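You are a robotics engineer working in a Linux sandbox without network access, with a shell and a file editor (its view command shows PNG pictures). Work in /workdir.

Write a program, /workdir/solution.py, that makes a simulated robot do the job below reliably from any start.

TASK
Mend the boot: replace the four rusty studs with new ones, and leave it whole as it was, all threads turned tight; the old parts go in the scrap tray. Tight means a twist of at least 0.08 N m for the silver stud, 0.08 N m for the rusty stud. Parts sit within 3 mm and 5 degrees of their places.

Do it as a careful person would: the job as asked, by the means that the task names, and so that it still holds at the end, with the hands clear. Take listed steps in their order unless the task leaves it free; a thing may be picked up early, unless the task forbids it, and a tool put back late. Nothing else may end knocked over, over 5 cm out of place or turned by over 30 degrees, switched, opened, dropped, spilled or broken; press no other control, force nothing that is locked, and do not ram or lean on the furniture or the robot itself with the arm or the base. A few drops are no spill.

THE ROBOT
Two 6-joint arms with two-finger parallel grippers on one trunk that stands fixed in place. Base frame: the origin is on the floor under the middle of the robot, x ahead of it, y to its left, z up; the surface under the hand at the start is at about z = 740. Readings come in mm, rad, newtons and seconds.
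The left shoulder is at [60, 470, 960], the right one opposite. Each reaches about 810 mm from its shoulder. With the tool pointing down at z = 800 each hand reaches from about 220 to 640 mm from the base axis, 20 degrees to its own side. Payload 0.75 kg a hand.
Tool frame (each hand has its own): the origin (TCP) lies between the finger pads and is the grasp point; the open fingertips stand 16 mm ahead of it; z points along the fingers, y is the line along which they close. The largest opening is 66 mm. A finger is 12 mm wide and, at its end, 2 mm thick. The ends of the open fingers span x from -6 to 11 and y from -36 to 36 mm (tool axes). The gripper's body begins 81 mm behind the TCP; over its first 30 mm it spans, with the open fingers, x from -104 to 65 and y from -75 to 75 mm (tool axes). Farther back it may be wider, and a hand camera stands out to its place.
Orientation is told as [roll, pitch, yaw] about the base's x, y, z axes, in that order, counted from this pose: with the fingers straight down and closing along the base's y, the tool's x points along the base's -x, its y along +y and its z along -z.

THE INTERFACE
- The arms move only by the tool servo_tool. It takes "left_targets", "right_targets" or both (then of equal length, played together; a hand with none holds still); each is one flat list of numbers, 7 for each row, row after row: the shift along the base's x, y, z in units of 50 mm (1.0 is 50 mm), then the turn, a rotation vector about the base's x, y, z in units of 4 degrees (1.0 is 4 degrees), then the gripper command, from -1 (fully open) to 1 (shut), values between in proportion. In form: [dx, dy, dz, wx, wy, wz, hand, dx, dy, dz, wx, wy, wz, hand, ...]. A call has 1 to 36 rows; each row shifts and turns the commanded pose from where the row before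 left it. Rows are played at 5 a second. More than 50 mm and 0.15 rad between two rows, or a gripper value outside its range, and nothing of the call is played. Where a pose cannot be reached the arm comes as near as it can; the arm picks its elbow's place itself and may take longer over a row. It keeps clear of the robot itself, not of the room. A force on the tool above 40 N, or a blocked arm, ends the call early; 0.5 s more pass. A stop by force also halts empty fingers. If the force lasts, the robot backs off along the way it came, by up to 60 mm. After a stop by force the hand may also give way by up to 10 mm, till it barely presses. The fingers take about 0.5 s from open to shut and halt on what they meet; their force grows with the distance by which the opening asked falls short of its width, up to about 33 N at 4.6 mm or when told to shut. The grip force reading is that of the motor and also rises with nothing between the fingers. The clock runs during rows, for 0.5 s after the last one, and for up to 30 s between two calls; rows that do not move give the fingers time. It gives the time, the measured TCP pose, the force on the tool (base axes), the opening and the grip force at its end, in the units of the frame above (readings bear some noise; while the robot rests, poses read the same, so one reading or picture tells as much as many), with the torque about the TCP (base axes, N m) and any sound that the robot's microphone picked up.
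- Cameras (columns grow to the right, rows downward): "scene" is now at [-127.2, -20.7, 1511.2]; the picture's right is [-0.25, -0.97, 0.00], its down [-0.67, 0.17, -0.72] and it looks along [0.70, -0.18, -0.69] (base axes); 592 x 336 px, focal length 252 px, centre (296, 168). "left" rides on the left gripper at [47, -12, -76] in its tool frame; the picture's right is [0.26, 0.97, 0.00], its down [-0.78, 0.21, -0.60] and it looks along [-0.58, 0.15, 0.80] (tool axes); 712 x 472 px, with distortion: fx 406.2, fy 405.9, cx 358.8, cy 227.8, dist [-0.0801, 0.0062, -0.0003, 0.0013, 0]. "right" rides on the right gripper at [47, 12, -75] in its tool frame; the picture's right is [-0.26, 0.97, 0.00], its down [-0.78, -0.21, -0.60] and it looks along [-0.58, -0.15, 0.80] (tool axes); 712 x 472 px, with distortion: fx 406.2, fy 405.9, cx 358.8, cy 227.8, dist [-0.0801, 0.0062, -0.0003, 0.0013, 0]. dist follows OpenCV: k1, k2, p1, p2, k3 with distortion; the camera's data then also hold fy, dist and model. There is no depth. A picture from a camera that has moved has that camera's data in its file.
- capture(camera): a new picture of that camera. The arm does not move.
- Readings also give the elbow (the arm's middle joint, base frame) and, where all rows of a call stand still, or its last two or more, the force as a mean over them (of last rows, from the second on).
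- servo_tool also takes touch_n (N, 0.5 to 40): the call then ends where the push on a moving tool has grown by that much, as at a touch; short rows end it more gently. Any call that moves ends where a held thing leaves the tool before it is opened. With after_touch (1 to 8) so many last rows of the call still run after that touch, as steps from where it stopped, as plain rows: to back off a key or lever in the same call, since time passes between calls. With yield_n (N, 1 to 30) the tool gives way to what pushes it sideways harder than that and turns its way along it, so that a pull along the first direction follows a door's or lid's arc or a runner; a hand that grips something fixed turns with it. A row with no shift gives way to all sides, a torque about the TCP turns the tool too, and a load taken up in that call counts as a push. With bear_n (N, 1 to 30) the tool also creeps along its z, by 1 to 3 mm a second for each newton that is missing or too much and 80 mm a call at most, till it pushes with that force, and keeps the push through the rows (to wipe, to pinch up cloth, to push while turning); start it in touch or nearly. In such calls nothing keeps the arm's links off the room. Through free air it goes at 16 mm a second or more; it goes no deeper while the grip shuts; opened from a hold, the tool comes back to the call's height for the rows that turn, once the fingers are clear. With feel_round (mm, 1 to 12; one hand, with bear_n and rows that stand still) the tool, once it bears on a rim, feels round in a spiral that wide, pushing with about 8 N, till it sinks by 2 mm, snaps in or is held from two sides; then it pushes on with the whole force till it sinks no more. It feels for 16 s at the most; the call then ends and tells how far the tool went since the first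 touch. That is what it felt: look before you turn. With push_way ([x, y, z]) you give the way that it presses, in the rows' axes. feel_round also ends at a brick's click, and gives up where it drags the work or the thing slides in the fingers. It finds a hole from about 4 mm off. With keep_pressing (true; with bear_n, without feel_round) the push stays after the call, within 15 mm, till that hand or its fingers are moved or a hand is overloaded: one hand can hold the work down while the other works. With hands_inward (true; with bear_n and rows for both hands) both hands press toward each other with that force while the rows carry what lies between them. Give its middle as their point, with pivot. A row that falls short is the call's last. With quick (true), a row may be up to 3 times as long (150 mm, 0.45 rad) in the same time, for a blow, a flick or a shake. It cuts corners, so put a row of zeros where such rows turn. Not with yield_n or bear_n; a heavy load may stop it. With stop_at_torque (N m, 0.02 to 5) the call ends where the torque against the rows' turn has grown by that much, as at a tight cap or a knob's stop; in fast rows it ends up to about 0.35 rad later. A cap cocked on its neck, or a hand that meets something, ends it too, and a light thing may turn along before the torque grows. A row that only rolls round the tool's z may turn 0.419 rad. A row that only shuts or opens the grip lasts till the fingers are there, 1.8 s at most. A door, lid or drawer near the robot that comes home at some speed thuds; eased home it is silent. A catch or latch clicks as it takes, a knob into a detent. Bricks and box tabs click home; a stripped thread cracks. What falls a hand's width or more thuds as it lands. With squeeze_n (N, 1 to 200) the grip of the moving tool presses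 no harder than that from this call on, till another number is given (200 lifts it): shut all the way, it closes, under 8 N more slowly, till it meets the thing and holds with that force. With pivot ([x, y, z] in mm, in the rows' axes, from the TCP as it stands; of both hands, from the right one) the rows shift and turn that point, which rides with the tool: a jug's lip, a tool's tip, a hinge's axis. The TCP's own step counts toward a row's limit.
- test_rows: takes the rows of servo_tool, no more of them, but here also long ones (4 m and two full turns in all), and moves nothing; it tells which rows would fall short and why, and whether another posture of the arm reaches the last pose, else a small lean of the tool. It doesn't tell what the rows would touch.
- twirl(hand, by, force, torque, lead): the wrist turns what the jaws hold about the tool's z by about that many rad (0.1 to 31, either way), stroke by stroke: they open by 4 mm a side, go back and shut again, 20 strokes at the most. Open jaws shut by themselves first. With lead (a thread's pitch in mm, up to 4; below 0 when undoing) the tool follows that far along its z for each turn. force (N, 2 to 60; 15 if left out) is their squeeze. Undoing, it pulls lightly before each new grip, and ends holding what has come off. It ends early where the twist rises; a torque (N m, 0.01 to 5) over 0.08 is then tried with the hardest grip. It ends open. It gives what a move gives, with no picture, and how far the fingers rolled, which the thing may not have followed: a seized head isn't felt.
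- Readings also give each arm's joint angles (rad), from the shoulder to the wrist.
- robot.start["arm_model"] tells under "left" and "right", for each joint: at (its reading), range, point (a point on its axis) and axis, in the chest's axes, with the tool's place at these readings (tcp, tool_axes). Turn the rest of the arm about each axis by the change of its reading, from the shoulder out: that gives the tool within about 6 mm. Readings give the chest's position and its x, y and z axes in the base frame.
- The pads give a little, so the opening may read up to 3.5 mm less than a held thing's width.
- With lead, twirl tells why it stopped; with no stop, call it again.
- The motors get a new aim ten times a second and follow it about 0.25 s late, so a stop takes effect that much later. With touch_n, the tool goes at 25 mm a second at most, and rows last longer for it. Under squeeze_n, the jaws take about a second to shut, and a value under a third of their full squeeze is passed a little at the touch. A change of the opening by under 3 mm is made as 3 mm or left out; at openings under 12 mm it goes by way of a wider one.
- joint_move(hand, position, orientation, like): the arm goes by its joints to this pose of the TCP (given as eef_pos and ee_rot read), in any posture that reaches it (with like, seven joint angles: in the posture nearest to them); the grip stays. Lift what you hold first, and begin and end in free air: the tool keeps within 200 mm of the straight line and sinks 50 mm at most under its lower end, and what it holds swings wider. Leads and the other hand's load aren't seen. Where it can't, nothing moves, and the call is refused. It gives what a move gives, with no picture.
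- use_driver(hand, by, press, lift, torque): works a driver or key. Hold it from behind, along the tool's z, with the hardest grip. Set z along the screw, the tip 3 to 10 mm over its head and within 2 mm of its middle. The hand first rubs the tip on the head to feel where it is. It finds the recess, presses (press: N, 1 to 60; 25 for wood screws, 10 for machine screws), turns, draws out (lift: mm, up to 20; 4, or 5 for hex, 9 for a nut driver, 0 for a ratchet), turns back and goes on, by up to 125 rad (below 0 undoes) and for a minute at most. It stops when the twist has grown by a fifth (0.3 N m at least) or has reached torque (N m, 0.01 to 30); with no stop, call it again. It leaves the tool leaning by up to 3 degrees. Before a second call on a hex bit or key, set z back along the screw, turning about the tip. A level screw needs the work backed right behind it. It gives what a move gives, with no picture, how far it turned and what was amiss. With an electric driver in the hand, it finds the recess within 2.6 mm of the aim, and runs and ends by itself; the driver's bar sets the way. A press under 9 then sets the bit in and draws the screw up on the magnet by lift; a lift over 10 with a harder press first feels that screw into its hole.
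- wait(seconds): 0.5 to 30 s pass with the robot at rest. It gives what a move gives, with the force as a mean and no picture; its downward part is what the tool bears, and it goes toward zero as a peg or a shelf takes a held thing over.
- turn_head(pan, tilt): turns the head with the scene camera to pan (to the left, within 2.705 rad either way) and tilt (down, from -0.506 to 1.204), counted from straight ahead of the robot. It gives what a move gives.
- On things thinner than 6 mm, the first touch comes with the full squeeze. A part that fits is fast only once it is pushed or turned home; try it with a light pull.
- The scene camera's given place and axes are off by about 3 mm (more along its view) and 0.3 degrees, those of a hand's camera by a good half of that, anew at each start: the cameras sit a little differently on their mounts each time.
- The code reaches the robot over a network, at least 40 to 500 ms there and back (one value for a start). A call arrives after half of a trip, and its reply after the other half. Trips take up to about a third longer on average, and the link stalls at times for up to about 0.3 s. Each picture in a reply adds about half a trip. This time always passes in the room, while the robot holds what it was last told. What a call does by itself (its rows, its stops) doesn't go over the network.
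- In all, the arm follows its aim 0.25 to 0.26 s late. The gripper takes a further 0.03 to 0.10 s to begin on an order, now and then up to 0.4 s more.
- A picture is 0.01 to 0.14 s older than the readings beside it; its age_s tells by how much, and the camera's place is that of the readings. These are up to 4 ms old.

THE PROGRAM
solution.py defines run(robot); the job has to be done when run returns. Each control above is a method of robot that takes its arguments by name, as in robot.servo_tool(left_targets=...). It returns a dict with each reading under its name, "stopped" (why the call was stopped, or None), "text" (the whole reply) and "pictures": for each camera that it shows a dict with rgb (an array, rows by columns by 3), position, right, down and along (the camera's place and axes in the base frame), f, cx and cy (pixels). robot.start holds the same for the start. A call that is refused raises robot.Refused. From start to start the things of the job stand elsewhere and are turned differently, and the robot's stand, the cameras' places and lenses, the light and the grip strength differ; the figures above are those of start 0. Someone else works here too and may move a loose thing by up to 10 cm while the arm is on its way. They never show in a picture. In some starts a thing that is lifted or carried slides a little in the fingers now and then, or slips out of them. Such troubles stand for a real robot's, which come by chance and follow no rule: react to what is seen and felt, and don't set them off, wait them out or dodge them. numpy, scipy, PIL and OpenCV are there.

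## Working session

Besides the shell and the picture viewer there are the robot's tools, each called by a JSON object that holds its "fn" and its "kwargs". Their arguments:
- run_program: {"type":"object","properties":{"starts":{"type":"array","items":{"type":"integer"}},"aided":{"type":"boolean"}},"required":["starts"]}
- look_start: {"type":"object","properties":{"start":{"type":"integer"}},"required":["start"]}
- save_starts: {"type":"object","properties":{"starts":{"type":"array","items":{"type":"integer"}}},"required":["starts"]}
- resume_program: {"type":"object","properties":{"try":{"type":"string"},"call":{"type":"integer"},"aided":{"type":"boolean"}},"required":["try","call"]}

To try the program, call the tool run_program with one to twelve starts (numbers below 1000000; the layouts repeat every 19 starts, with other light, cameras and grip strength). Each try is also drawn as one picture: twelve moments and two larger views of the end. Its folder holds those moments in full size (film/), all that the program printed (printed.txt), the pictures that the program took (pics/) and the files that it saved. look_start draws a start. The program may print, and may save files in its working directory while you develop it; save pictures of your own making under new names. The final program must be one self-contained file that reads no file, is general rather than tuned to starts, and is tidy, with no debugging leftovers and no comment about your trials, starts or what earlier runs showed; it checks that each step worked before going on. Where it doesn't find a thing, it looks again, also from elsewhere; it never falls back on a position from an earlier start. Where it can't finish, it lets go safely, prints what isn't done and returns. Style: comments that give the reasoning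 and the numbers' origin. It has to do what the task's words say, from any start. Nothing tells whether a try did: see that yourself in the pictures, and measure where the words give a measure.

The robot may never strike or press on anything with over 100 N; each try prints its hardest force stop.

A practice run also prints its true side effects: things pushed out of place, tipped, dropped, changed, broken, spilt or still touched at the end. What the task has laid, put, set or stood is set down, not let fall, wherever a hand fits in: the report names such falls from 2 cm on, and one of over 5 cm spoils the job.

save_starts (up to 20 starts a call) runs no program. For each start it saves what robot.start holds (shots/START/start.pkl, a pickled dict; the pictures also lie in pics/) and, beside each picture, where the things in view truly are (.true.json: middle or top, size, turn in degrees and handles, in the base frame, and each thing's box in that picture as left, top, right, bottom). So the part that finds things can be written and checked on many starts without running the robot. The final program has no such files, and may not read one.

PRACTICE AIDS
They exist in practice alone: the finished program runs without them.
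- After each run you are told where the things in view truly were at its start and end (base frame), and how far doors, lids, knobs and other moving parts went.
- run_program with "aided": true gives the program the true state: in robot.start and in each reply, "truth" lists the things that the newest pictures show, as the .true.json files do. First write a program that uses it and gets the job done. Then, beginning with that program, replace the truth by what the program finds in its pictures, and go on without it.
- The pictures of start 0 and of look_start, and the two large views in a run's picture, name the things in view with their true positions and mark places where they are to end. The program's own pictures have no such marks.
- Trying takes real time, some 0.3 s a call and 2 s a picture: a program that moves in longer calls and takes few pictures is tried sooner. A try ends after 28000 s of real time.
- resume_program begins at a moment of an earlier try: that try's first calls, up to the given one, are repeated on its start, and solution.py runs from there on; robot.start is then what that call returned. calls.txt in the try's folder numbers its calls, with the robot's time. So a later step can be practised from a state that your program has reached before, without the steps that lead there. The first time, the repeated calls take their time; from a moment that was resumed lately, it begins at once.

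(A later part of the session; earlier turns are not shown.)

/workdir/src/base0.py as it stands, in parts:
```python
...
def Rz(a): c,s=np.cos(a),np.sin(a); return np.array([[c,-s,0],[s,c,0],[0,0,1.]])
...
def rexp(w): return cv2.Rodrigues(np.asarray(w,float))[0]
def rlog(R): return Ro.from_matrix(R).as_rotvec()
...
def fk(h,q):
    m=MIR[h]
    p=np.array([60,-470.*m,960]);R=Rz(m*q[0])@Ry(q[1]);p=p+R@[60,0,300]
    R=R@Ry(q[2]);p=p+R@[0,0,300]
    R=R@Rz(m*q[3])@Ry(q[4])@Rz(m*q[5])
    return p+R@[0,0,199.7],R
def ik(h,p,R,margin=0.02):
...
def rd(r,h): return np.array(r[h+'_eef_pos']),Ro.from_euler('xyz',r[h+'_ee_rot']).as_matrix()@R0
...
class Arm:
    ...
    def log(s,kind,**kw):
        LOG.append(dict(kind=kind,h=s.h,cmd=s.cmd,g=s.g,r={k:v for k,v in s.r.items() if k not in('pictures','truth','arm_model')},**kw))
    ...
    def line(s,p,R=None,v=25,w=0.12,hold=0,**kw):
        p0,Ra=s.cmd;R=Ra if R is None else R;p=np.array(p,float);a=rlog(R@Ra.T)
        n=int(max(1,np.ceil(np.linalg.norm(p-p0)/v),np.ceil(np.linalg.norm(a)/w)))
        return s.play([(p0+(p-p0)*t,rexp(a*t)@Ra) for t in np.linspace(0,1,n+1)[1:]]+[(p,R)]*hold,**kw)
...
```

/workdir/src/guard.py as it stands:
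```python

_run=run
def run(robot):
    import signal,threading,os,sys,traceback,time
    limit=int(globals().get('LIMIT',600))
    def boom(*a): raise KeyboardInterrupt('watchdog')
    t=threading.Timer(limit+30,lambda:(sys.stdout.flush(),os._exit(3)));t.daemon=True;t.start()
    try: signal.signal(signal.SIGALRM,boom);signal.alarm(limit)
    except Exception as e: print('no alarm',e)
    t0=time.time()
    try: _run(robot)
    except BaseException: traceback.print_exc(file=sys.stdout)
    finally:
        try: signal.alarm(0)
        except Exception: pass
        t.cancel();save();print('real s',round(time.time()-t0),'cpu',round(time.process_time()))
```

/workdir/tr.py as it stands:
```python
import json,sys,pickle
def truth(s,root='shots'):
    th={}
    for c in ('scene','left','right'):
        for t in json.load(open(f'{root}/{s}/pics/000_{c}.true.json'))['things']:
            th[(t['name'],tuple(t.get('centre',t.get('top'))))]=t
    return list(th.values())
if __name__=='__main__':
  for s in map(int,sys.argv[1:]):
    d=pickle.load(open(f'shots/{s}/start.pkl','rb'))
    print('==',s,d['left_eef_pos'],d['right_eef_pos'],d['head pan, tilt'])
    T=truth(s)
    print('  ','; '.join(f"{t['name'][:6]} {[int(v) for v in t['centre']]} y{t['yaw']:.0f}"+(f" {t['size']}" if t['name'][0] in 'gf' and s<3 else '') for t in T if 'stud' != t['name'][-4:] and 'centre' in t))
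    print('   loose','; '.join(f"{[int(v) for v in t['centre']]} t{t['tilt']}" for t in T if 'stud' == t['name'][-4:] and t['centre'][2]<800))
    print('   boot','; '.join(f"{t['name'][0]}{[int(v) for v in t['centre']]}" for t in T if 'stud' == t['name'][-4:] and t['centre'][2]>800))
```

{"fn": "run_program", "kwargs": {"starts": [2,8,6], "aided": true}}

```text
start 2: the program ran to its end; ended at 161 s after 138 calls; force stops 0; side effects: none; picture: runs/007_start2/film.png
truly, at the start (base frame, mm): football boot middle [493.0, -245.0, 803.0], turned -151.0 degrees; silver stud middle [469.0, 101.0, 758.0], turned -170.0 degrees; silver stud middle [456.0, 149.0, 751.0], turned 76.0 degrees; silver stud middle [463.0, -230.0, 871.0], turned -151.0 degrees; silver stud middle [647.0, 200.0, 750.0], turned 123.0 degrees; silver stud middle [523.0, 66.0, 750.0], turned -95.0 degrees; silver stud middle [448.0, -303.0, 871.0], turned -151.0 degrees; rusty stud middle [560.0, -182.0, 871.0], turned -151.0 degrees; rusty stud middle [582.0, -223.0, 871.0], turned -151.0 degrees; rusty stud middle [490.0, -279.0, 871.0], turned -151.0 degrees; rusty stud middle [420.0, -252.0, 871.0], turned -151.0 degrees; scrap top [532.0, -24.0, 744.0], turned -81.0 degrees; scrap tray middle [532.0, -24.0, 755.0], turned -81.0 degrees; green stud block middle [535.0, 160.0, 749.0], turned -90.0 degrees
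truly, at the end (base frame, mm): football boot middle [493.0, -245.0, 803.0], turned -151.0 degrees; silver stud middle [469.0, 101.0, 758.0], turned -170.0 degrees; silver stud middle [463.0, -230.0, 871.0], turned -151.0 degrees; silver stud middle [647.0, 200.0, 750.0], turned 123.0 degrees; silver stud middle [523.0, 66.0, 750.0], turned -95.0 degrees; scrap top [532.0, -24.0, 744.0], turned -81.0 degrees
.3 1037.8] lag [ 0.2 -0.9 -6.5] [-0.6  0.9  0.2] F [-5.7, -5.1, -2.3] [-0.01, -0.1, -0.02] gap 66.1 0.1  
1 83.5 [ 385.7 -200.7  981.9] lag [ -0.2   0.9 -11.6] [-1.2  1.6 -0.1] F [3.6, 4.6, 0.4] [0.0, 0.1, -0.03] gap 66.1 0.1  
2 85.5 [ 424.9 -195.9 1003.9] lag [-4.6 -2.1 -7.8] [-0.8  1.1  0.5] F [-3.8, -3.0, -1.3] [-0.09, 0.09, 0.03] gap 66.1 0.1  
3 95.6 [ 407.8 -198.6 1053.3] lag [-0.4 -1.3 -6.3] [-0.4  0.5 -0.3] F [-6.3, -6.0, -2.7] [0.1, -0.06, 0.03] gap 66.1 0.0  
4 99.4 [ 438.8 -352.5  966.8] lag [ -2.1   1.4 -10.1] [-0.7  1.9  0.1] F [5.1, 1.4, -0.2] [-0.09, 0.1, -0.01] gap 66.1 0.1  
5 101.9 [ 354.  -294.9  988.1] lag [ 0.5  0.8 -6.7] [-0.4  1.   0.2] F [4.7, 2.8, 0.2] [0.13, -0.08, -0.02] gap 66.1 0.1  
6 103.7 [ 406.8 -239.   998.7] lag [-3.4 -2.2 -7. ] [-0.5  0.6  0.2] F [-3.6, -2.7, -1.5] [0.04, -0.12, 0.06] gap 66.1 0.1  
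7 106.5 [ 313.4 -165.1  992.8] lag [-1.4 -0.9 -9.9] [-1.2  1.2 -0.4] F [2.3, 4.5, -0.3] [-0.05, 0.07, -0.08] gap 66.1 0.0  
8 109.8 [ 376.4 -281.8  998.1] lag [ -2.8  -1.1 -13.6] [-1.1  1.4 -0.2] F [0.7, 0.2, -2.3] [0.0, -0.08, -0.01] gap 66.1 0.0  
9 120.6 [ 535.  -289.5 1003.7] lag [-2.3 -0.1 -7.4] [-0.3  0.8 -0.1] F [-8.4, -3.1, -2.9] [0.05, -0.14, -0.02] gap 66.1 0.1  
10 125.4 [ 413.6 -239.   945.3] lag [ -0.6  -1.9 -11.9] [-1.1  1.4  0.1] F [5.2, 3.6, -0.7] [-0.06, 0.14, 0.05] gap 66.1 0.0  
11 128.2 [ 398.3 -374.9 1022.1] lag [ 1.7  0.4 -7.9] [-0.3  1.2 -0.1] F [5.8, 0.4, 0.5] [-0.01, -0.09, -0.01] gap 66.1 0.0  
12 130.1 [ 479.6 -341.5 1069.7] lag [-0.7 -1.  -6.4] [-0.1  1.  -0.2] F [-5.8, -1.9, -2.3] [0.06, -0.07, 0.02] gap 66.1 0.2  
13 131.3 [ 453.1 -372.8 1053.3] lag [ 1.7 -0.3 -8.6] [-0.5  1.7  0.1] F [5.8, 1.6, 2.3] [-0.06, 0.06, 0.01] gap 66.1 0.0  
14 136.3 [ 394.1 -180.9 1024.8] lag [  0.7  -0.2 -13.8] [-1.2  1.3  0. ] F [4.7, 3.9, 1.3] [-0.04, 0.14, -0.04] gap 66.1 0.0  
15 148.3 [ 464.6 -381.5  959.2] lag [-1.7 -0.4 -4.3] [-0.3  0.8  0. ] F [-2.0, -0.4, 0.0] [-0.08, -0.09, -0.02] gap 66.1 0.1  
16 151.5 [ 392.3 -248.9  992.2] lag [ -1.7  -1.4 -14.9] [-0.8  1.7 -0.1] F [2.3, 1.8, -0.9] [-0.07, 0.09, -0.01] gap 66.1 0.0  
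17 153.4 [ 356.6 -300.1  974. ] lag [ 0.7 -1.3 -6.7] [-0.5  1.4 -0.7] F [3.4, 1.6, 1.3] [-0.04, 0.07, -0.05] gap 66.1 0.1  
18 155.5 [ 444.8 -302.6 1082.7] lag [-1.3  0.7 -6.4] [-0.3  0.8 -0.2] F [-5.8, -3.0, -2.9] [0.02, -0.11, -0.04] gap 66.1 0.0  
19 158.0 [ 412.  -387.8  962.5] lag [-0.4  1.8 -8.4] [-0.3  1.6  0.3] F [5.1, -1.3, -0.3] [-0.02, 0.08, 0.09] gap 66.1 0.1  
real s 141 cpu 2

start 8: the program ran to its end; ended at 153 s after 138 calls; force stops 0; side effects: none; picture: runs/007_start8/film.png
truly, at the start (base frame, mm): football boot middle [474.0, -282.0, 803.0], turned 180.0 degrees; silver stud middle [659.0, 64.0, 749.0], turned 116.0 degrees; silver stud middle [662.0, 165.0, 749.0], turned -95.0 degrees; silver stud middle [457.0, -254.0, 871.0], turned 180.0 degrees; silver stud middle [571.0, 29.0, 750.0], turned 133.0 degrees; silver stud middle [409.0, 112.0, 749.0], turned -139.0 degrees; silver stud middle [408.0, -310.0, 871.0], turned 180.0 degrees; rusty stud middle [564.0, -259.0, 871.0], turned 180.0 degrees; rusty stud middle [563.0, -305.0, 871.0], turned 180.0 degrees; rusty stud middle [456.0, -310.0, 871.0], turned 180.0 degrees; rusty stud middle [408.0, -252.0, 871.0], turned 180.0 degrees; scrap top [571.0, -71.0, 744.0], turned 114.0 degrees; green stud block middle [535.0, 110.0, 749.0], turned -90.0 degrees; scrap tray middle [571.0, -71.0, 755.0], turned 114.0 degrees
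truly, at the end (base frame, mm): football boot middle [474.0, -282.0, 803.0], turned 180.0 degrees; silver stud middle [659.0, 64.0, 749.0], turned 116.0 degrees; silver stud middle [571.0, 29.0, 750.0], turned 133.0 degrees; rusty stud middle [563.0, -305.0, 871.0], turned 180.0 degrees; rusty stud middle [456.0, -310.0, 871.0], turned 180.0 degrees; scrap top [571.0, -71.0, 744.0], turned 114.0 degrees
  
0 78.4 [ 422.1 -244.6 1038.3] lag [-2.1 -2.1 -5.8] [-0.8  0.8  0.2] F [-5.3, -4.3, -3.0] [0.01, -0.11, 0.06] gap 66.1 0.0  
1 80.3 [ 367.1 -233.4  982.3] lag [ -1.8   0.1 -10.8] [-0.9  1.3 -0.1] F [4.9, 4.2, 0.4] [-0.02, 0.1, 0.0] gap 66.1 0.2  
2 82.3 [ 408.2 -230.4 1003.2] lag [-4.5 -2.8 -7.9] [-1.1  1.1  0.3] F [-4.4, -3.2, -0.6] [-0.11, 0.07, 0.04] gap 66.1 0.1  
3 92.4 [ 389.4 -233.  1052.6] lag [-2.3 -2.2 -6.9] [-0.4  0.9 -0.6] F [-5.7, -3.6, -3.0] [0.09, -0.05, -0.01] gap 66.1 0.1  
4 96.0 [ 417.3 -387.   968.5] lag [ 0.3  1.1 -8.3] [-0.6  1.4  0. ] F [5.5, 0.8, 0.5] [-0.05, 0.1, 0.04] gap 66.1 0.1  
5 98.5 [ 332.1 -326.5  990. ] lag [-0.2 -0.5 -4.5] [-0.2  1.   0.2] F [4.2, 3.5, 1.0] [0.12, -0.07, -0.01] gap 66.1 0.1  
6 100.3 [ 389.  -273.5  998.5] lag [-2.5 -3.4 -6.9] [-0.6  0.7  0.2] F [-3.1, -1.7, -2.4] [0.0, -0.09, 0.02] gap 66.1 0.1  
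7 103.3 [ 349.8 -132.8  959.1] lag [-2.9 -1.6 -6.2] [-0.8  1.   0.2] F [-1.9, -5.2, 0.0] [0.12, 0.06, 0.08] gap 66.1 0.1  
8 105.2 [ 282.6 -238.8  995.8] lag [-0.2  0.4 -6. ] [-0.8  0.2 -0.2] F [0.5, 3.1, 0.3] [-0.12, -0.05, -0.05] gap 66.1 0.1  
9 114.3 [ 322.2 -281.3  962.4] lag [-4.7 -3.2 -7.4] [-0.8  0.9  0.1] F [-2.0, -2.0, -0.2] [-0.1, 0.02, -0.01] gap 66.1 0.0  
10 118.5 [ 476.8 -346.2 1003. ] lag [-2.  -1.5 -7.8] [-0.4  0.9 -0.1] F [-6.5, -1.9, -2.0] [-0.06, -0.09, 0.0] gap 66.1 0.0  
11 123.2 [ 418.1 -226.2  944.7] lag [ -0.6  -1.  -12.1] [-1.   1.6 -0.1] F [5.3, 4.6, 0.2] [-0.08, 0.13, -0.01] gap 66.1 0.1  
12 126.2 [ 330.2 -359.4 1023.4] lag [-1.3 -0.1 -6.2] [-0.7  0.9 -0.1] F [3.9, 1.4, 2.5] [-0.13, 0.12, -0.01] gap 66.1 0.1  
13 129.5 [ 515.1 -367.2 1069.3] lag [-2.2  1.1 -6.4] [-0.3  1.  -0.2] F [-8.2, -1.7, -4.3] [0.06, -0.12, 0.04] gap 66.1 0.1  
14 132.2 [ 382.6 -381.  1056.1] lag [ 0.8 -1.6 -5.5] [-0.5  1.  -0. ] F [4.3, 0.6, 1.5] [-0.1, 0.09, -0.01] gap 66.1 0.1  
15 141.1 [ 385.1 -295.6 1016.2] lag [-4.6 -3.8 -6.3] [-0.7  1.1 -0. ] F [-4.3, -2.0, -1.8] [-0.05, 0.04, 0.04] gap 66.1 0.1  
16 143.3 [ 361.1 -363.7  956.6] lag [-1.   0.1 -6.5] [-0.4  1.2  0.3] F [4.0, 1.9, 0.4] [-0.07, 0.09, 0.04] gap 66.1 0.1  
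17 145.8 [ 370.6 -290.1 1000. ] lag [-4.3 -3.9 -6.7] [-0.4  0.9 -0.1] F [-4.4, -2.8, -2.6] [0.11, -0.1, 0.02] gap 66.1 0.1  
18 147.8 [ 342.9 -349.6  975.3] lag [-0.7  0.6 -5.2] [-0.4  1.1 -0.1] F [4.2, 1.5, 1.4] [-0.07, 0.13, 0.02] gap 66.1 0.0  
19 150.1 [ 450.9 -353.2 1082.4] lag [-0.4  0.3 -6.4] [-0.1  0.9  0.1] F [-6.9, -2.4, -2.8] [0.1, -0.08, 0.0] gap 66.1 0.0  
real s 135 cpu 2

start 6: the program ran to its end; ended at 156 s after 138 calls; force stops 0; side effects: none; picture: runs/007_start6/film.png
truly, at the start (base frame, mm): football boot middle [494.0, -272.0, 803.0], turned -143.0 degrees; silver stud middle [521.0, 72.0, 749.0], turned -3.0 degrees; silver stud middle [413.0, 175.0, 749.0], turned -119.0 degrees; silver stud middle [463.0, -260.0, 871.0], turned -143.0 degrees; silver stud middle [558.0, 127.0, 762.0], turned -95.0 degrees; silver stud middle [458.0, -335.0, 871.0], turned -143.0 degrees; rusty stud middle [552.0, -201.0, 871.0], turned -143.0 degrees; rusty stud middle [579.0, -237.0, 871.0], turned -143.0 degrees; rusty stud middle [496.0, -305.0, 871.0], turned -143.0 degrees; rusty stud middle [423.0, -289.0, 871.0], turned -143.0 degrees; scrap top [517.0, -6.0, 744.0], turned -90.0 degrees; scrap tray middle [517.0, -6.0, 755.0], turned -90.0 degrees; green stud block middle [528.0, 157.0, 749.0], turned -95.0 degrees
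truly, at the end (base frame, mm): football boot middle [494.0, -272.0, 803.0], turned -143.0 degrees; silver stud middle [521.0, 72.0, 749.0], turned -3.0 degrees; silver stud middle [413.0, 175.0, 749.0], turned -119.0 degrees; silver stud middle [463.0, -260.0, 871.0], turned -143.0 degrees; silver stud middle [461.0, 253.0, 750.0], turned -100.0 degrees; silver stud middle [558.0, 127.0, 762.0], turned -95.0 degrees; silver stud middle [458.0, -335.0, 871.0], turned -143.0 degrees; rusty stud middle [496.0, -305.0, 871.0], turned -143.0 degrees; rusty stud middle [423.0, -289.0, 871.0], turned -143.0 degrees; scrap top [517.0, -6.0, 744.0], turned -90.0 degrees
.9 [ 445.1 -233.5 1039.4] lag [ 0.8 -1.4 -4.9] [-0.4  0.7 -0.5] F [-6.4, -3.4, -2.3] [0.09, -0.15, -0.03] gap 66.0 0.0  
1 83.7 [ 389.3 -222.9  984.5] lag [ 0.3  0.5 -8.8] [-0.9  1.9 -0.1] F [4.2, 2.9, 0.5] [-0.04, 0.09, -0.04] gap 66.0 0.1  
2 85.7 [ 427.8 -219.7 1005.5] lag [-5.1 -2.1 -5.9] [-1.   1.   0.2] F [-3.4, -2.7, -0.5] [-0.15, 0.09, 0.02] gap 66.0 0.2  
3 95.8 [ 411.2 -222.4 1053.4] lag [-0.4 -2.  -6.1] [-0.4  0.7 -0.2] F [-4.5, -4.3, -3.8] [0.1, -0.09, -0.01] gap 66.0 0.1  
4 99.4 [ 436.2 -378.6  967.4] lag [-0.6 -0.4 -9.4] [-0.6  1.7  0.4] F [5.6, 0.6, 0.1] [-0.04, 0.1, 0.08] gap 66.0 0.0  
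5 101.9 [ 354.2 -316.5  989.1] lag [ 2.1 -0.7 -5.5] [-0.4  0.9  0.3] F [3.1, 1.9, -0.2] [0.14, -0.14, 0.01] gap 66.0 0.2  
6 103.8 [ 409.9 -263.6  999.9] lag [-1.6 -3.8 -5.6] [-0.6  0.5  0. ] F [-3.9, -2.4, -1.0] [0.04, -0.12, 0.01] gap 66.0 0.0  
7 106.8 [ 368.6 -124.2  956.1] lag [-4.1 -3.  -9.6] [-0.5  1.  -0. ] F [-2.4, -4.6, -0.9] [0.13, 0.06, 0.08] gap 66.0 0.1  
8 108.6 [ 305.  -231.1  994.3] lag [ 2.1 -1.8 -8. ] [-1.1  0.6 -0.4] F [1.0, 4.1, 0.4] [-0.12, -0.01, -0.08] gap 66.0 0.0  
9 117.3 [ 343.5 -270.8  962.4] lag [-3.4 -2.8 -7.7] [-0.9  0.7 -0.1] F [-2.9, -1.6, 0.1] [-0.17, 0.06, -0.07] gap 66.0 0.1  
10 121.5 [ 497.5 -337.3 1003.9] lag [-1.1 -2.5 -7.1] [-0.5  0.5 -0.3] F [-7.4, -2.3, -2.0] [-0.03, -0.14, -0.01] gap 66.0 0.0  
11 126.2 [ 436.6 -216.7  942.9] lag [ -2.1  -1.6 -14. ] [-1.4  1.8  0.1] F [4.8, 4.9, -0.5] [-0.1, 0.12, -0.05] gap 66.0 0.0  
12 129.2 [ 351.2 -350.2 1022.7] lag [-0.2 -1.1 -7.1] [-0.4  1.  -0.3] F [4.8, 1.7, 1.9] [-0.07, 0.09, 0.01] gap 66.0 0.0  
13 132.5 [ 534.4 -357.2 1070.1] lag [-2.5  1.2 -5.8] [-0.1  1.  -0. ] F [-9.4, -2.1, -4.9] [0.09, -0.13, -0.01] gap 66.0 0.1  
14 135.1 [ 404.4 -371.3 1054. ] lag [ 2.9 -2.1 -7.7] [-0.5  1.5  0.3] F [4.0, 1.7, 2.2] [-0.09, 0.17, 0.01] gap 66.0 0.0  
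15 144.1 [ 408.3 -287.6 1016.1] lag [-1.4 -6.1 -6.6] [-0.7  1.   0.3] F [-5.1, -2.6, -2.1] [-0.08, 0.04, -0.01] gap 66.0 0.0  
16 146.3 [ 380.8 -353.7  957.8] lag [-1.1  0.1 -5.5] [-0.6  1.4  0.2] F [5.1, 1.0, -0.2] [-0.05, 0.14, 0.05] gap 66.0 0.0  
17 148.5 [ 392.  -279.3  999.7] lag [-2.9 -3.3 -7.2] [-0.4  0.7  0.2] F [-5.0, -1.8, -2.2] [0.1, -0.09, -0.02] gap 66.0 0.0  
18 150.6 [ 361.5 -340.8  975.2] lag [-1.8 -0.7 -5.4] [-0.5  1.2 -0.3] F [3.9, 2.3, 0.5] [0.0, 0.16, 0.01] gap 66.0 0.1  
19 152.8 [ 470.6 -344.9 1084.3] lag [-0.3 -1.6 -4.7] [ 0.   0.5 -0. ] F [-6.7, -2.2, -3.2] [0.11, -0.1, 0.01] gap 66.0 0.0  
real s 139 cpu 2
```

```bash
cd /workdir; ls runs; ls runs/007_start2 runs/007_start2/pics | head -20
```

```text
003_start2
005_start2
005_start6
005_start8
006_start2
007_start2
007_start6
007_start8
runs/007_start2:
calls.txt
film
film.png
log.pkl
pics
printed.txt
solution.py

runs/007_start2/pics:
000_left.json
000_left.png
000_right.json
000_right.png
000_scene.json
000_scene.png
003_left.json
003_left.png
006_left.json
006_left.png
```

```bash
cd /workdir
cat > plot.py <<'E'
import numpy as np,cv2
def plots(panels,fn,cols=3,W=420,H=260):
    "panels: list of (title,[(x,y,color)...])"
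    rows=(len(panels)+cols-1)//cols;im=np.full((rows*H,cols*W,3),255,np.uint8)
    C=[(200,0,0),(0,0,220),(0,150,0),(0,140,220),(150,0,150),(90,90,90)]
    for i,(t,S) in enumerate(panels):
        ox,oy=(i%cols)*W,(i//cols)*H
        X=np.concatenate([np.ravel(s[0]) for s in S]);Y=np.concatenate([np.ravel(s[1]) for s in S])
        x0,x1,y0,y1=X.min(),X.max()+1e-9,Y.min(),Y.max()+1e-9
        f=lambda x,y:(int(ox+50+(x-x0)/(x1-x0)*(W-60)),int(oy+H-22-(y-y0)/(y1-y0)*(H-42)))
        cv2.rectangle(im,f(x0,y0),f(x1,y1),(180,180,180))
        if y0<0<y1: cv2.line(im,f(x0,0),f(x1,0),(200,200,200))
        if x0<0<x1: cv2.line(im,f(0,y0),f(0,y1),(200,200,200))
        for k,s in enumerate(S):
            for x,y in zip(s[0],s[1]): cv2.circle(im,f(x,y),2,C[k%6],-1)
        for s,p in((t,(ox+50,oy+14)),(f'{y1:.3g}',(ox+1,oy+28)),(f'{y0:.3g}',(ox+1,oy+H-24)),(f'{x0:.3g}',(ox+45,oy+H-6)),(f'{x1:.3g}',(ox+W-50,oy+H-6))): cv2.putText(im,s,p,0,.42,(0,0,0),1,cv2.LINE_AA)
    cv2.imwrite(fn,im)
E
cat > a1.py <<'E'
exec(open('src/base0.py').read());from plot import plots
np.set_printoptions(precision=3,suppress=True,linewidth=150)
def jac(h,q):
    p,R=fk(h,q);J=np.zeros((6,6))
    for i in range(6):
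        d=np.zeros(6);d[i]=1e-5;p2,R2=fk(h,q+d);J[:3,i]=(p2-p)/1e-2;J[3:,i]=rlog(R2@R.T)/1e-5
    return J
P=[[] for _ in range(12)]
for s in(2,8,6):
  L=pickle.load(open(f'runs/007_start{s}/log.pkl','rb'))
  for h in('left','right'):
    E=[e for e in L if e['h']==h and e['kind']=='servo'];D=[]
    for e in E:
        qc=ik(h,*e['cmd'],margin=-.1);q=ik(h,*rd(e['r'],h),margin=-.1)
        if q is None or qc is None: continue
        tau=jac(h,q).T@np.r_[e['r'][h+'_wrist_force'],e['r'][h+'_wrist_torque']]
        D.append((qc,q,tau))
    qc,q,tau=map(np.array,zip(*D))
    dq=np.diff(q,axis=0,prepend=q[:1])
    for j in range(6):
        P[j].append((np.arcsinh(dq[:,j]/.005),(q-qc)[:,j]*1e3));P[6+j].append(((q-qc)[:,j]*1e3,tau[:,j]))
plots([(f'lag mrad vs asinh(dq) j{j}' if j<6 else f'tau vs lag j{j-6}',P[j]) for j in range(12)],'v/a.png')
E
python3 a1.py
```

```text
(no output)
```

View /workdir/v/a.png

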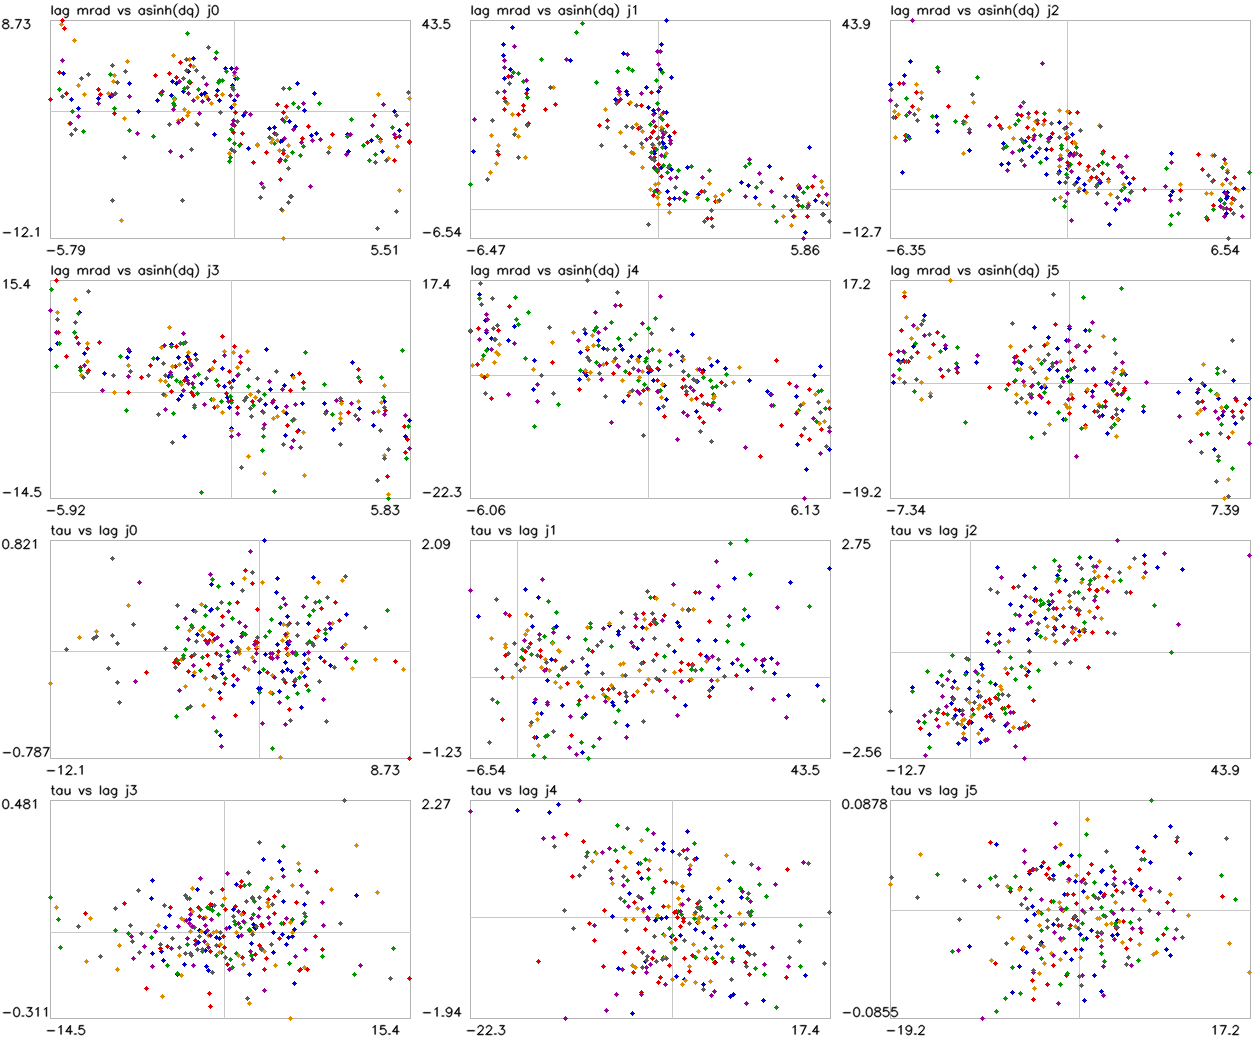

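```bash
cd /workdir; cat > mont.py <<'E'
import sys,cv2,numpy as np,os
def mont(ims,fn='v/a.png',cols=3,scale=1,labels=None):
    ims=[cv2.imread(i) if isinstance(i,str) else i for i in ims]
    ims=[cv2.resize(i,None,fx=scale,fy=scale,interpolation=cv2.INTER_AREA if scale<1 else cv2.INTER_CUBIC) for i in ims]
    H=max(i.shape[0] for i in ims);W=max(i.shape[1] for i in ims);cols=min(cols,len(ims))
    o=np.zeros((H*((len(ims)+cols-1)//cols),W*cols,3),np.uint8)
    for k,i in enumerate(ims):
        y,x=(k//cols)*H,(k%cols)*W;o[y:y+i.shape[0],x:x+i.shape[1]]=i
        if labels: cv2.putText(o,str(labels[k]),(x+3,y+13),0,.45,(0,255,255),1,cv2.LINE_AA)
    cv2.imwrite(fn,o)
if __name__=='__main__':
    mont(sys.argv[3:],cols=int(sys.argv[1]),scale=float(sys.argv[2]),labels=[os.path.basename(f)[:-4] for f in sys.argv[3:]])
E
python3 mont.py 4 0.55 $(ls runs/007_start2/pics/*left.png | sed -n '2,9p') $(ls runs/007_start2/pics/*right.png | sed -n '2,5p')
```

```text
(no output)
```

View /workdir/v/a.png

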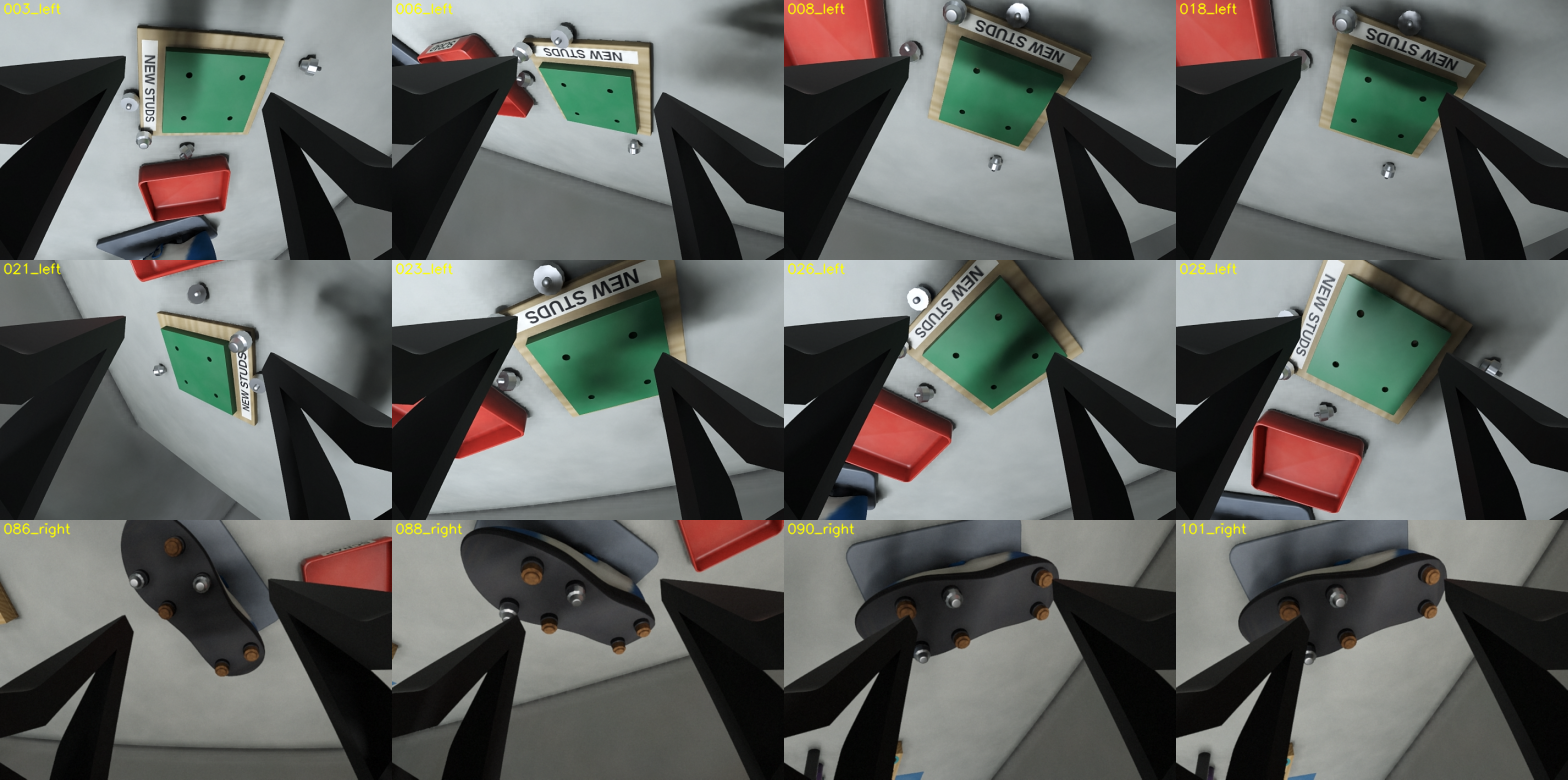

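```bash
cd /workdir; cat > a2.py <<'E'
exec(open('src/base0.py').read());from plot import plots;from mont import mont
import glob,json,itertools
from scipy.optimize import least_squares
from scipy import ndimage as ni
from tr import truth
np.set_printoptions(precision=2,suppress=True,linewidth=150)
K=np.array([[406.2,0,358.8],[0,405.9,227.8],[0,0,1]]);D=np.array([-0.0801,0.0062,-0.0003,0.0013,0])
def proj(P,c,Rc): return cv2.projectPoints((np.asarray(P,float)-c)@Rc,np.zeros(3),np.zeros(3),K,D)[0][:,0]
def caps(run):
    L=[e for e in pickle.load(open(f'runs/{run}/log.pkl','rb')) if e['kind']=='cap']
    F=[f for f in sorted(glob.glob(f'runs/{run}/pics/*.png'),key=lambda f:int(f.split('/')[-1].split('_')[0])) if '/000_' not in f]
    for e,f in zip(L,F):
        e['file']=f;c=e['pic'];e['c']=c['position'];Rc=np.array([c['right'],c['down'],c['along']]).T;e['Rc']=Ro.from_matrix(Rc).as_matrix()
    return L
def holes(im):
    f=cv2.GaussianBlur(im.astype(np.float32),(0,0),.7);b,g,r=f[...,0],f[...,1],f[...,2]
    gr=(g>1.35*r+6)&(g>1.1*b)
    bg=cv2.medianBlur(im[...,1],41).astype(np.float32)
    dark=(g<.55*bg);lab,n=ni.label(dark);out=[]
    for i,sl in enumerate(ni.find_objects(lab)):
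        if sl[0].stop-sl[0].start>30 or sl[1].stop-sl[1].start>30: continue
        m=lab==i+1
        if m.sum()<4: continue
        m2=ni.binary_dilation(m,iterations=2);ring=ni.binary_dilation(m,iterations=5)&~m2
        if gr[ring].mean()<.97: continue
        b0=np.median(g[ring]);w=np.clip((b0*.9-g)/(b0*.6),0,1)*m2
        y,x=ni.center_of_mass(w);out.append((x,y))
    return np.array(out)
if __name__=='__main__':
  data=[]
  for s in(2,8,6):
    B=[t for t in truth(s) if t['name'].startswith('green')][0]
    for e in caps(f'007_start{s}'):
        if e['h']!='left': continue
        H=holes(cv2.imread(e['file']))
        if len(H)!=4: continue
        u=cv2.undistortPoints(H[:,None],K,D)[:,0];d=np.c_[u,np.ones(4)]@e['Rc'].T
        P=e['c']+d*((758-e['c'][2])/d[:,2:]);l=(P-B['centre'])@Rz(np.radians(B['yaw']));m=l.mean(0)
        o=np.argsort(np.arctan2(l[:,1]-m[1],l[:,0]-m[0]));e['H']=H[o];e['s']=s;e['B']=B;data.append(e)
  pickle.dump(data,open('holes.pkl','wb'));print(len(data))
  def hp(e,a,b): return np.array([[-a,32-b,9],[a,32-b,9],[a,32,9],[-a,32,9]])@Rz(np.radians(e['B']['yaw'])).T+e['B']['centre']
  for b in(50,52,54,56):
    r=[least_squares(lambda x:(proj(hp(e,27,b),e['c']+x[:3],rexp(x[3:])@e['Rc'])-e['H']).ravel(),np.zeros(6)) for e in data]
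    print(b,np.median([x.cost for x in r]))
    if b==54: rr=r
  ims=[]
  for e,x in list(zip(data,rr)):
    p,R=rd(e['r'],'left');x=x.x;pt=e['c']+x[:3]+rexp(x[3:])@(p-e['c'])
    if len(ims)<3:
        g=np.stack(np.meshgrid(np.arange(-80,80,1/3),np.arange(-80,80,1/3)),-1).reshape(-1,2);z=(9,9,-1)[len(ims)]
        uv=proj(np.c_[g,np.full(len(g),z)]@Rz(np.radians(e['B']['yaw'])).T+e['B']['centre'],e['c']+x[:3],rexp(x[3:])@e['Rc']).reshape(480,480,2).astype(np.float32)
        im=cv2.remap(cv2.imread(e['file']),uv,None,cv2.INTER_CUBIC);im[::30,::3]=(255,0,255);im[::3,::30]=(255,0,255);ims.append(im)
    q=np.delete(e['r']['left_joint angles'],2);A=Rz(-q[0])
    print(e['s'],q,'dp',(pt-p)@A,'rot',np.degrees(x[3:])@A)
  mont(ims)
E
python3 a2.py
```

```text
43
50 0.6898070530915558
52 0.17562077239667467
54 0.003838006817035787
56 0.1164920163398068
2 [ 0.46  0.49  1.52  0.04  1.01 -1.23] dp [ 1.92 -6.87  3.07] rot [ 1.71 -3.66 -1.57]
2 [ 0.48  0.26  2.12  0.76  0.39 -0.58] dp [-2.21 -1.69  2.94] rot [ 3.31 -2.72 -0.45]
2 [0.66 0.57 1.38 0.03 1.07 0.74] dp [ 4.7  -8.75  2.98] rot [ 1.52 -3.14 -1.55]
2 [0.67 0.59 1.37 0.02 1.06 0.75] dp [ 4.6  -8.63  2.72] rot [ 1.61 -3.4  -1.58]
2 [ 1.06  0.66  1.48 -0.92  0.94  2.8 ] dp [  9.23 -20.32   2.58] rot [-0.28 -1.95 -4.12]
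2 [ 0.64  0.61  1.48 -0.06  0.94  0.06] dp [ 4.09 -9.95  3.13] rot [ 1.71 -3.75 -1.88]
2 [ 0.57  0.66  1.22  0.01  1.31 -0.43] dp [ 2.72 -8.1   0.76] rot [ 2.   -3.9  -1.42]
2 [0.6  0.16 2.03 0.15 0.6  0.03] dp [ 2.19 -8.12  5.29] rot [ 1.84 -3.58 -1.54]
2 [0.59 0.14 2.05 0.15 0.58 0.05] dp [ 1.89 -8.13  5.87] rot [ 1.96 -3.56 -1.44]
2 [0.73 0.44 1.4  0.01 1.22 0.76] dp [ 4.13 -9.23  2.75] rot [ 1.85 -3.72 -1.41]
2 [ 0.73  0.44  1.31 -0.01  1.37  0.52] dp [ 3.91 -9.12  0.55] rot [ 1.98 -3.78 -1.25]
2 [ 0.7   0.48  1.42 -0.02  1.13  0.57] dp [ 4.59 -9.06  3.81] rot [ 1.59 -3.42 -1.7 ]
2 [ 0.81  0.51  1.27 -0.07  1.23  1.27] dp [ 5.11 -9.44  4.02] rot [ 1.61 -3.63 -1.6 ]
2 [ 0.81  0.5   1.26 -0.09  1.21  1.28] dp [  4.71 -10.     3.5 ] rot [ 1.77 -3.66 -1.59]
2 [0.63 0.5  1.36 0.07 1.25 0.34] dp [ 3.29 -7.65  1.18] rot [ 1.88 -3.9  -1.08]
2 [0.65 0.76 1.09 0.01 1.32 0.56] dp [ 3.9  -8.04  0.77] rot [ 1.71 -3.6  -1.41]
2 [0.68 0.36 1.84 0.06 0.54 0.91] dp [  3.28 -10.42   6.84] rot [ 1.67 -3.52 -1.86]
2 [ 0.71  0.79  0.92 -0.02  1.38  1.39] dp [ 3.6  -8.36  2.46] rot [ 1.51 -3.7  -1.38]
2 [ 0.8   0.9   0.89 -0.37  1.26  2.5 ] dp [  5.66 -11.53   3.35] rot [ 1.18 -2.92 -2.52]
8 [ 0.53  0.56  1.36  0.04  1.08 -1.23] dp [-0.58  3.42  2.99] rot [-3.12  1.36  2.17]
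8 [ 0.56  0.33  2.01  0.7   0.42 -0.5 ] dp [1.77 6.1  3.57] rot [-3.24  1.03  2.52]
8 [0.73 0.67 1.21 0.03 1.14 0.74] dp [-2.19  5.2   2.96] rot [-2.95  1.35  2.06]
8 [0.74 0.69 1.2  0.02 1.14 0.75] dp [-2.53  5.45  2.81] rot [-3.08  1.16  2.2 ]
8 [ 1.1   0.75  1.31 -0.87  0.97  2.7 ] dp [-9.63 10.13 -1.89] rot [-2.26  0.37  3.59]
8 [ 0.7   0.71  1.32 -0.06  1.01  0.05] dp [-2.03  5.31  2.3 ] rot [-2.91  1.27  2.62]
8 [ 0.64  0.78  1.    0.01  1.4  -0.43] dp [-1.29  4.78  2.41] rot [-3.51  0.87  1.77]
8 [ 0.62  0.74  1.14  0.01  1.26 -0.68] dp [-1.38  3.62  3.94] rot [-2.79  1.44  2.2 ]
8 [ 0.33  0.44  1.61  0.43  1.05 -1.1 ] dp [2.55 2.5  5.94] rot [-3.11  1.4   2.04]
8 [ 0.54  0.45  1.47  0.01  1.07 -1.11] dp [-0.69  3.59  2.57] rot [-3.17  1.38  2.17]
8 [ 0.54  0.46  1.45 -0.01  1.09 -1.11] dp [-0.95  3.14  2.5 ] rot [-3.03  1.33  2.27]
8 [ 0.57  0.21  2.05  0.76  0.48 -0.06] dp [1.82 5.71 4.21] rot [-3.32  1.12  2.27]
8 [0.79 0.51 1.25 0.01 1.27 0.76] dp [-3.89  4.48  2.56] rot [-2.93  1.02  1.81]
8 [ 0.77  0.59  1.25 -0.02  1.21  0.56] dp [-3.04  5.14  2.34] rot [-2.94  1.13  2.01]
8 [ 0.91  0.45  1.61 -0.39  0.98  0.38] dp [-4.98  6.32  0.4 ] rot [-2.56  0.95  3.15]
8 [ 0.79  0.43  1.7  -0.05  0.52  1.5 ] dp [-3.54  8.39  0.17] rot [-2.83  1.31  2.81]
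8 [ 0.8   0.41  1.69 -0.06  0.5   1.51] dp [-3.6   8.81  0.05] rot [-2.88  1.33  2.76]
8 [ 0.69  0.82  0.97 -0.    1.37  0.1 ] dp [-2.13  5.18  3.37] rot [-3.27  1.06  1.81]
8 [ 0.79  0.46  1.67 -0.08  0.61  1.19] dp [-3.6   8.48  0.28] rot [-2.68  1.34  2.82]
8 [ 0.77  0.82  0.86 -0.17  1.59 -0.17] dp [-2.65  3.35  1.78] rot [-2.63  0.86  1.9 ]
8 [ 0.77  0.96  0.6  -0.02  1.54  1.38] dp [-2.95  4.67  3.47] rot [-2.81  1.49  1.36]
8 [ 0.86  1.09  0.54 -0.36  1.42  2.42] dp [-5.22  5.08 -0.38] rot [-3.    1.07  1.94]
6 [ 0.48  0.25  2.13  0.78  0.39 -0.6 ] dp [-4.88 -0.28 -1.93] rot [-0.55 -1.15 -3.06]
6 [ 0.64  0.59  1.51 -0.07  0.92  0.06] dp [-0.91 -4.66 -4.8 ] rot [ 2.58 -3.34  1.07]
```

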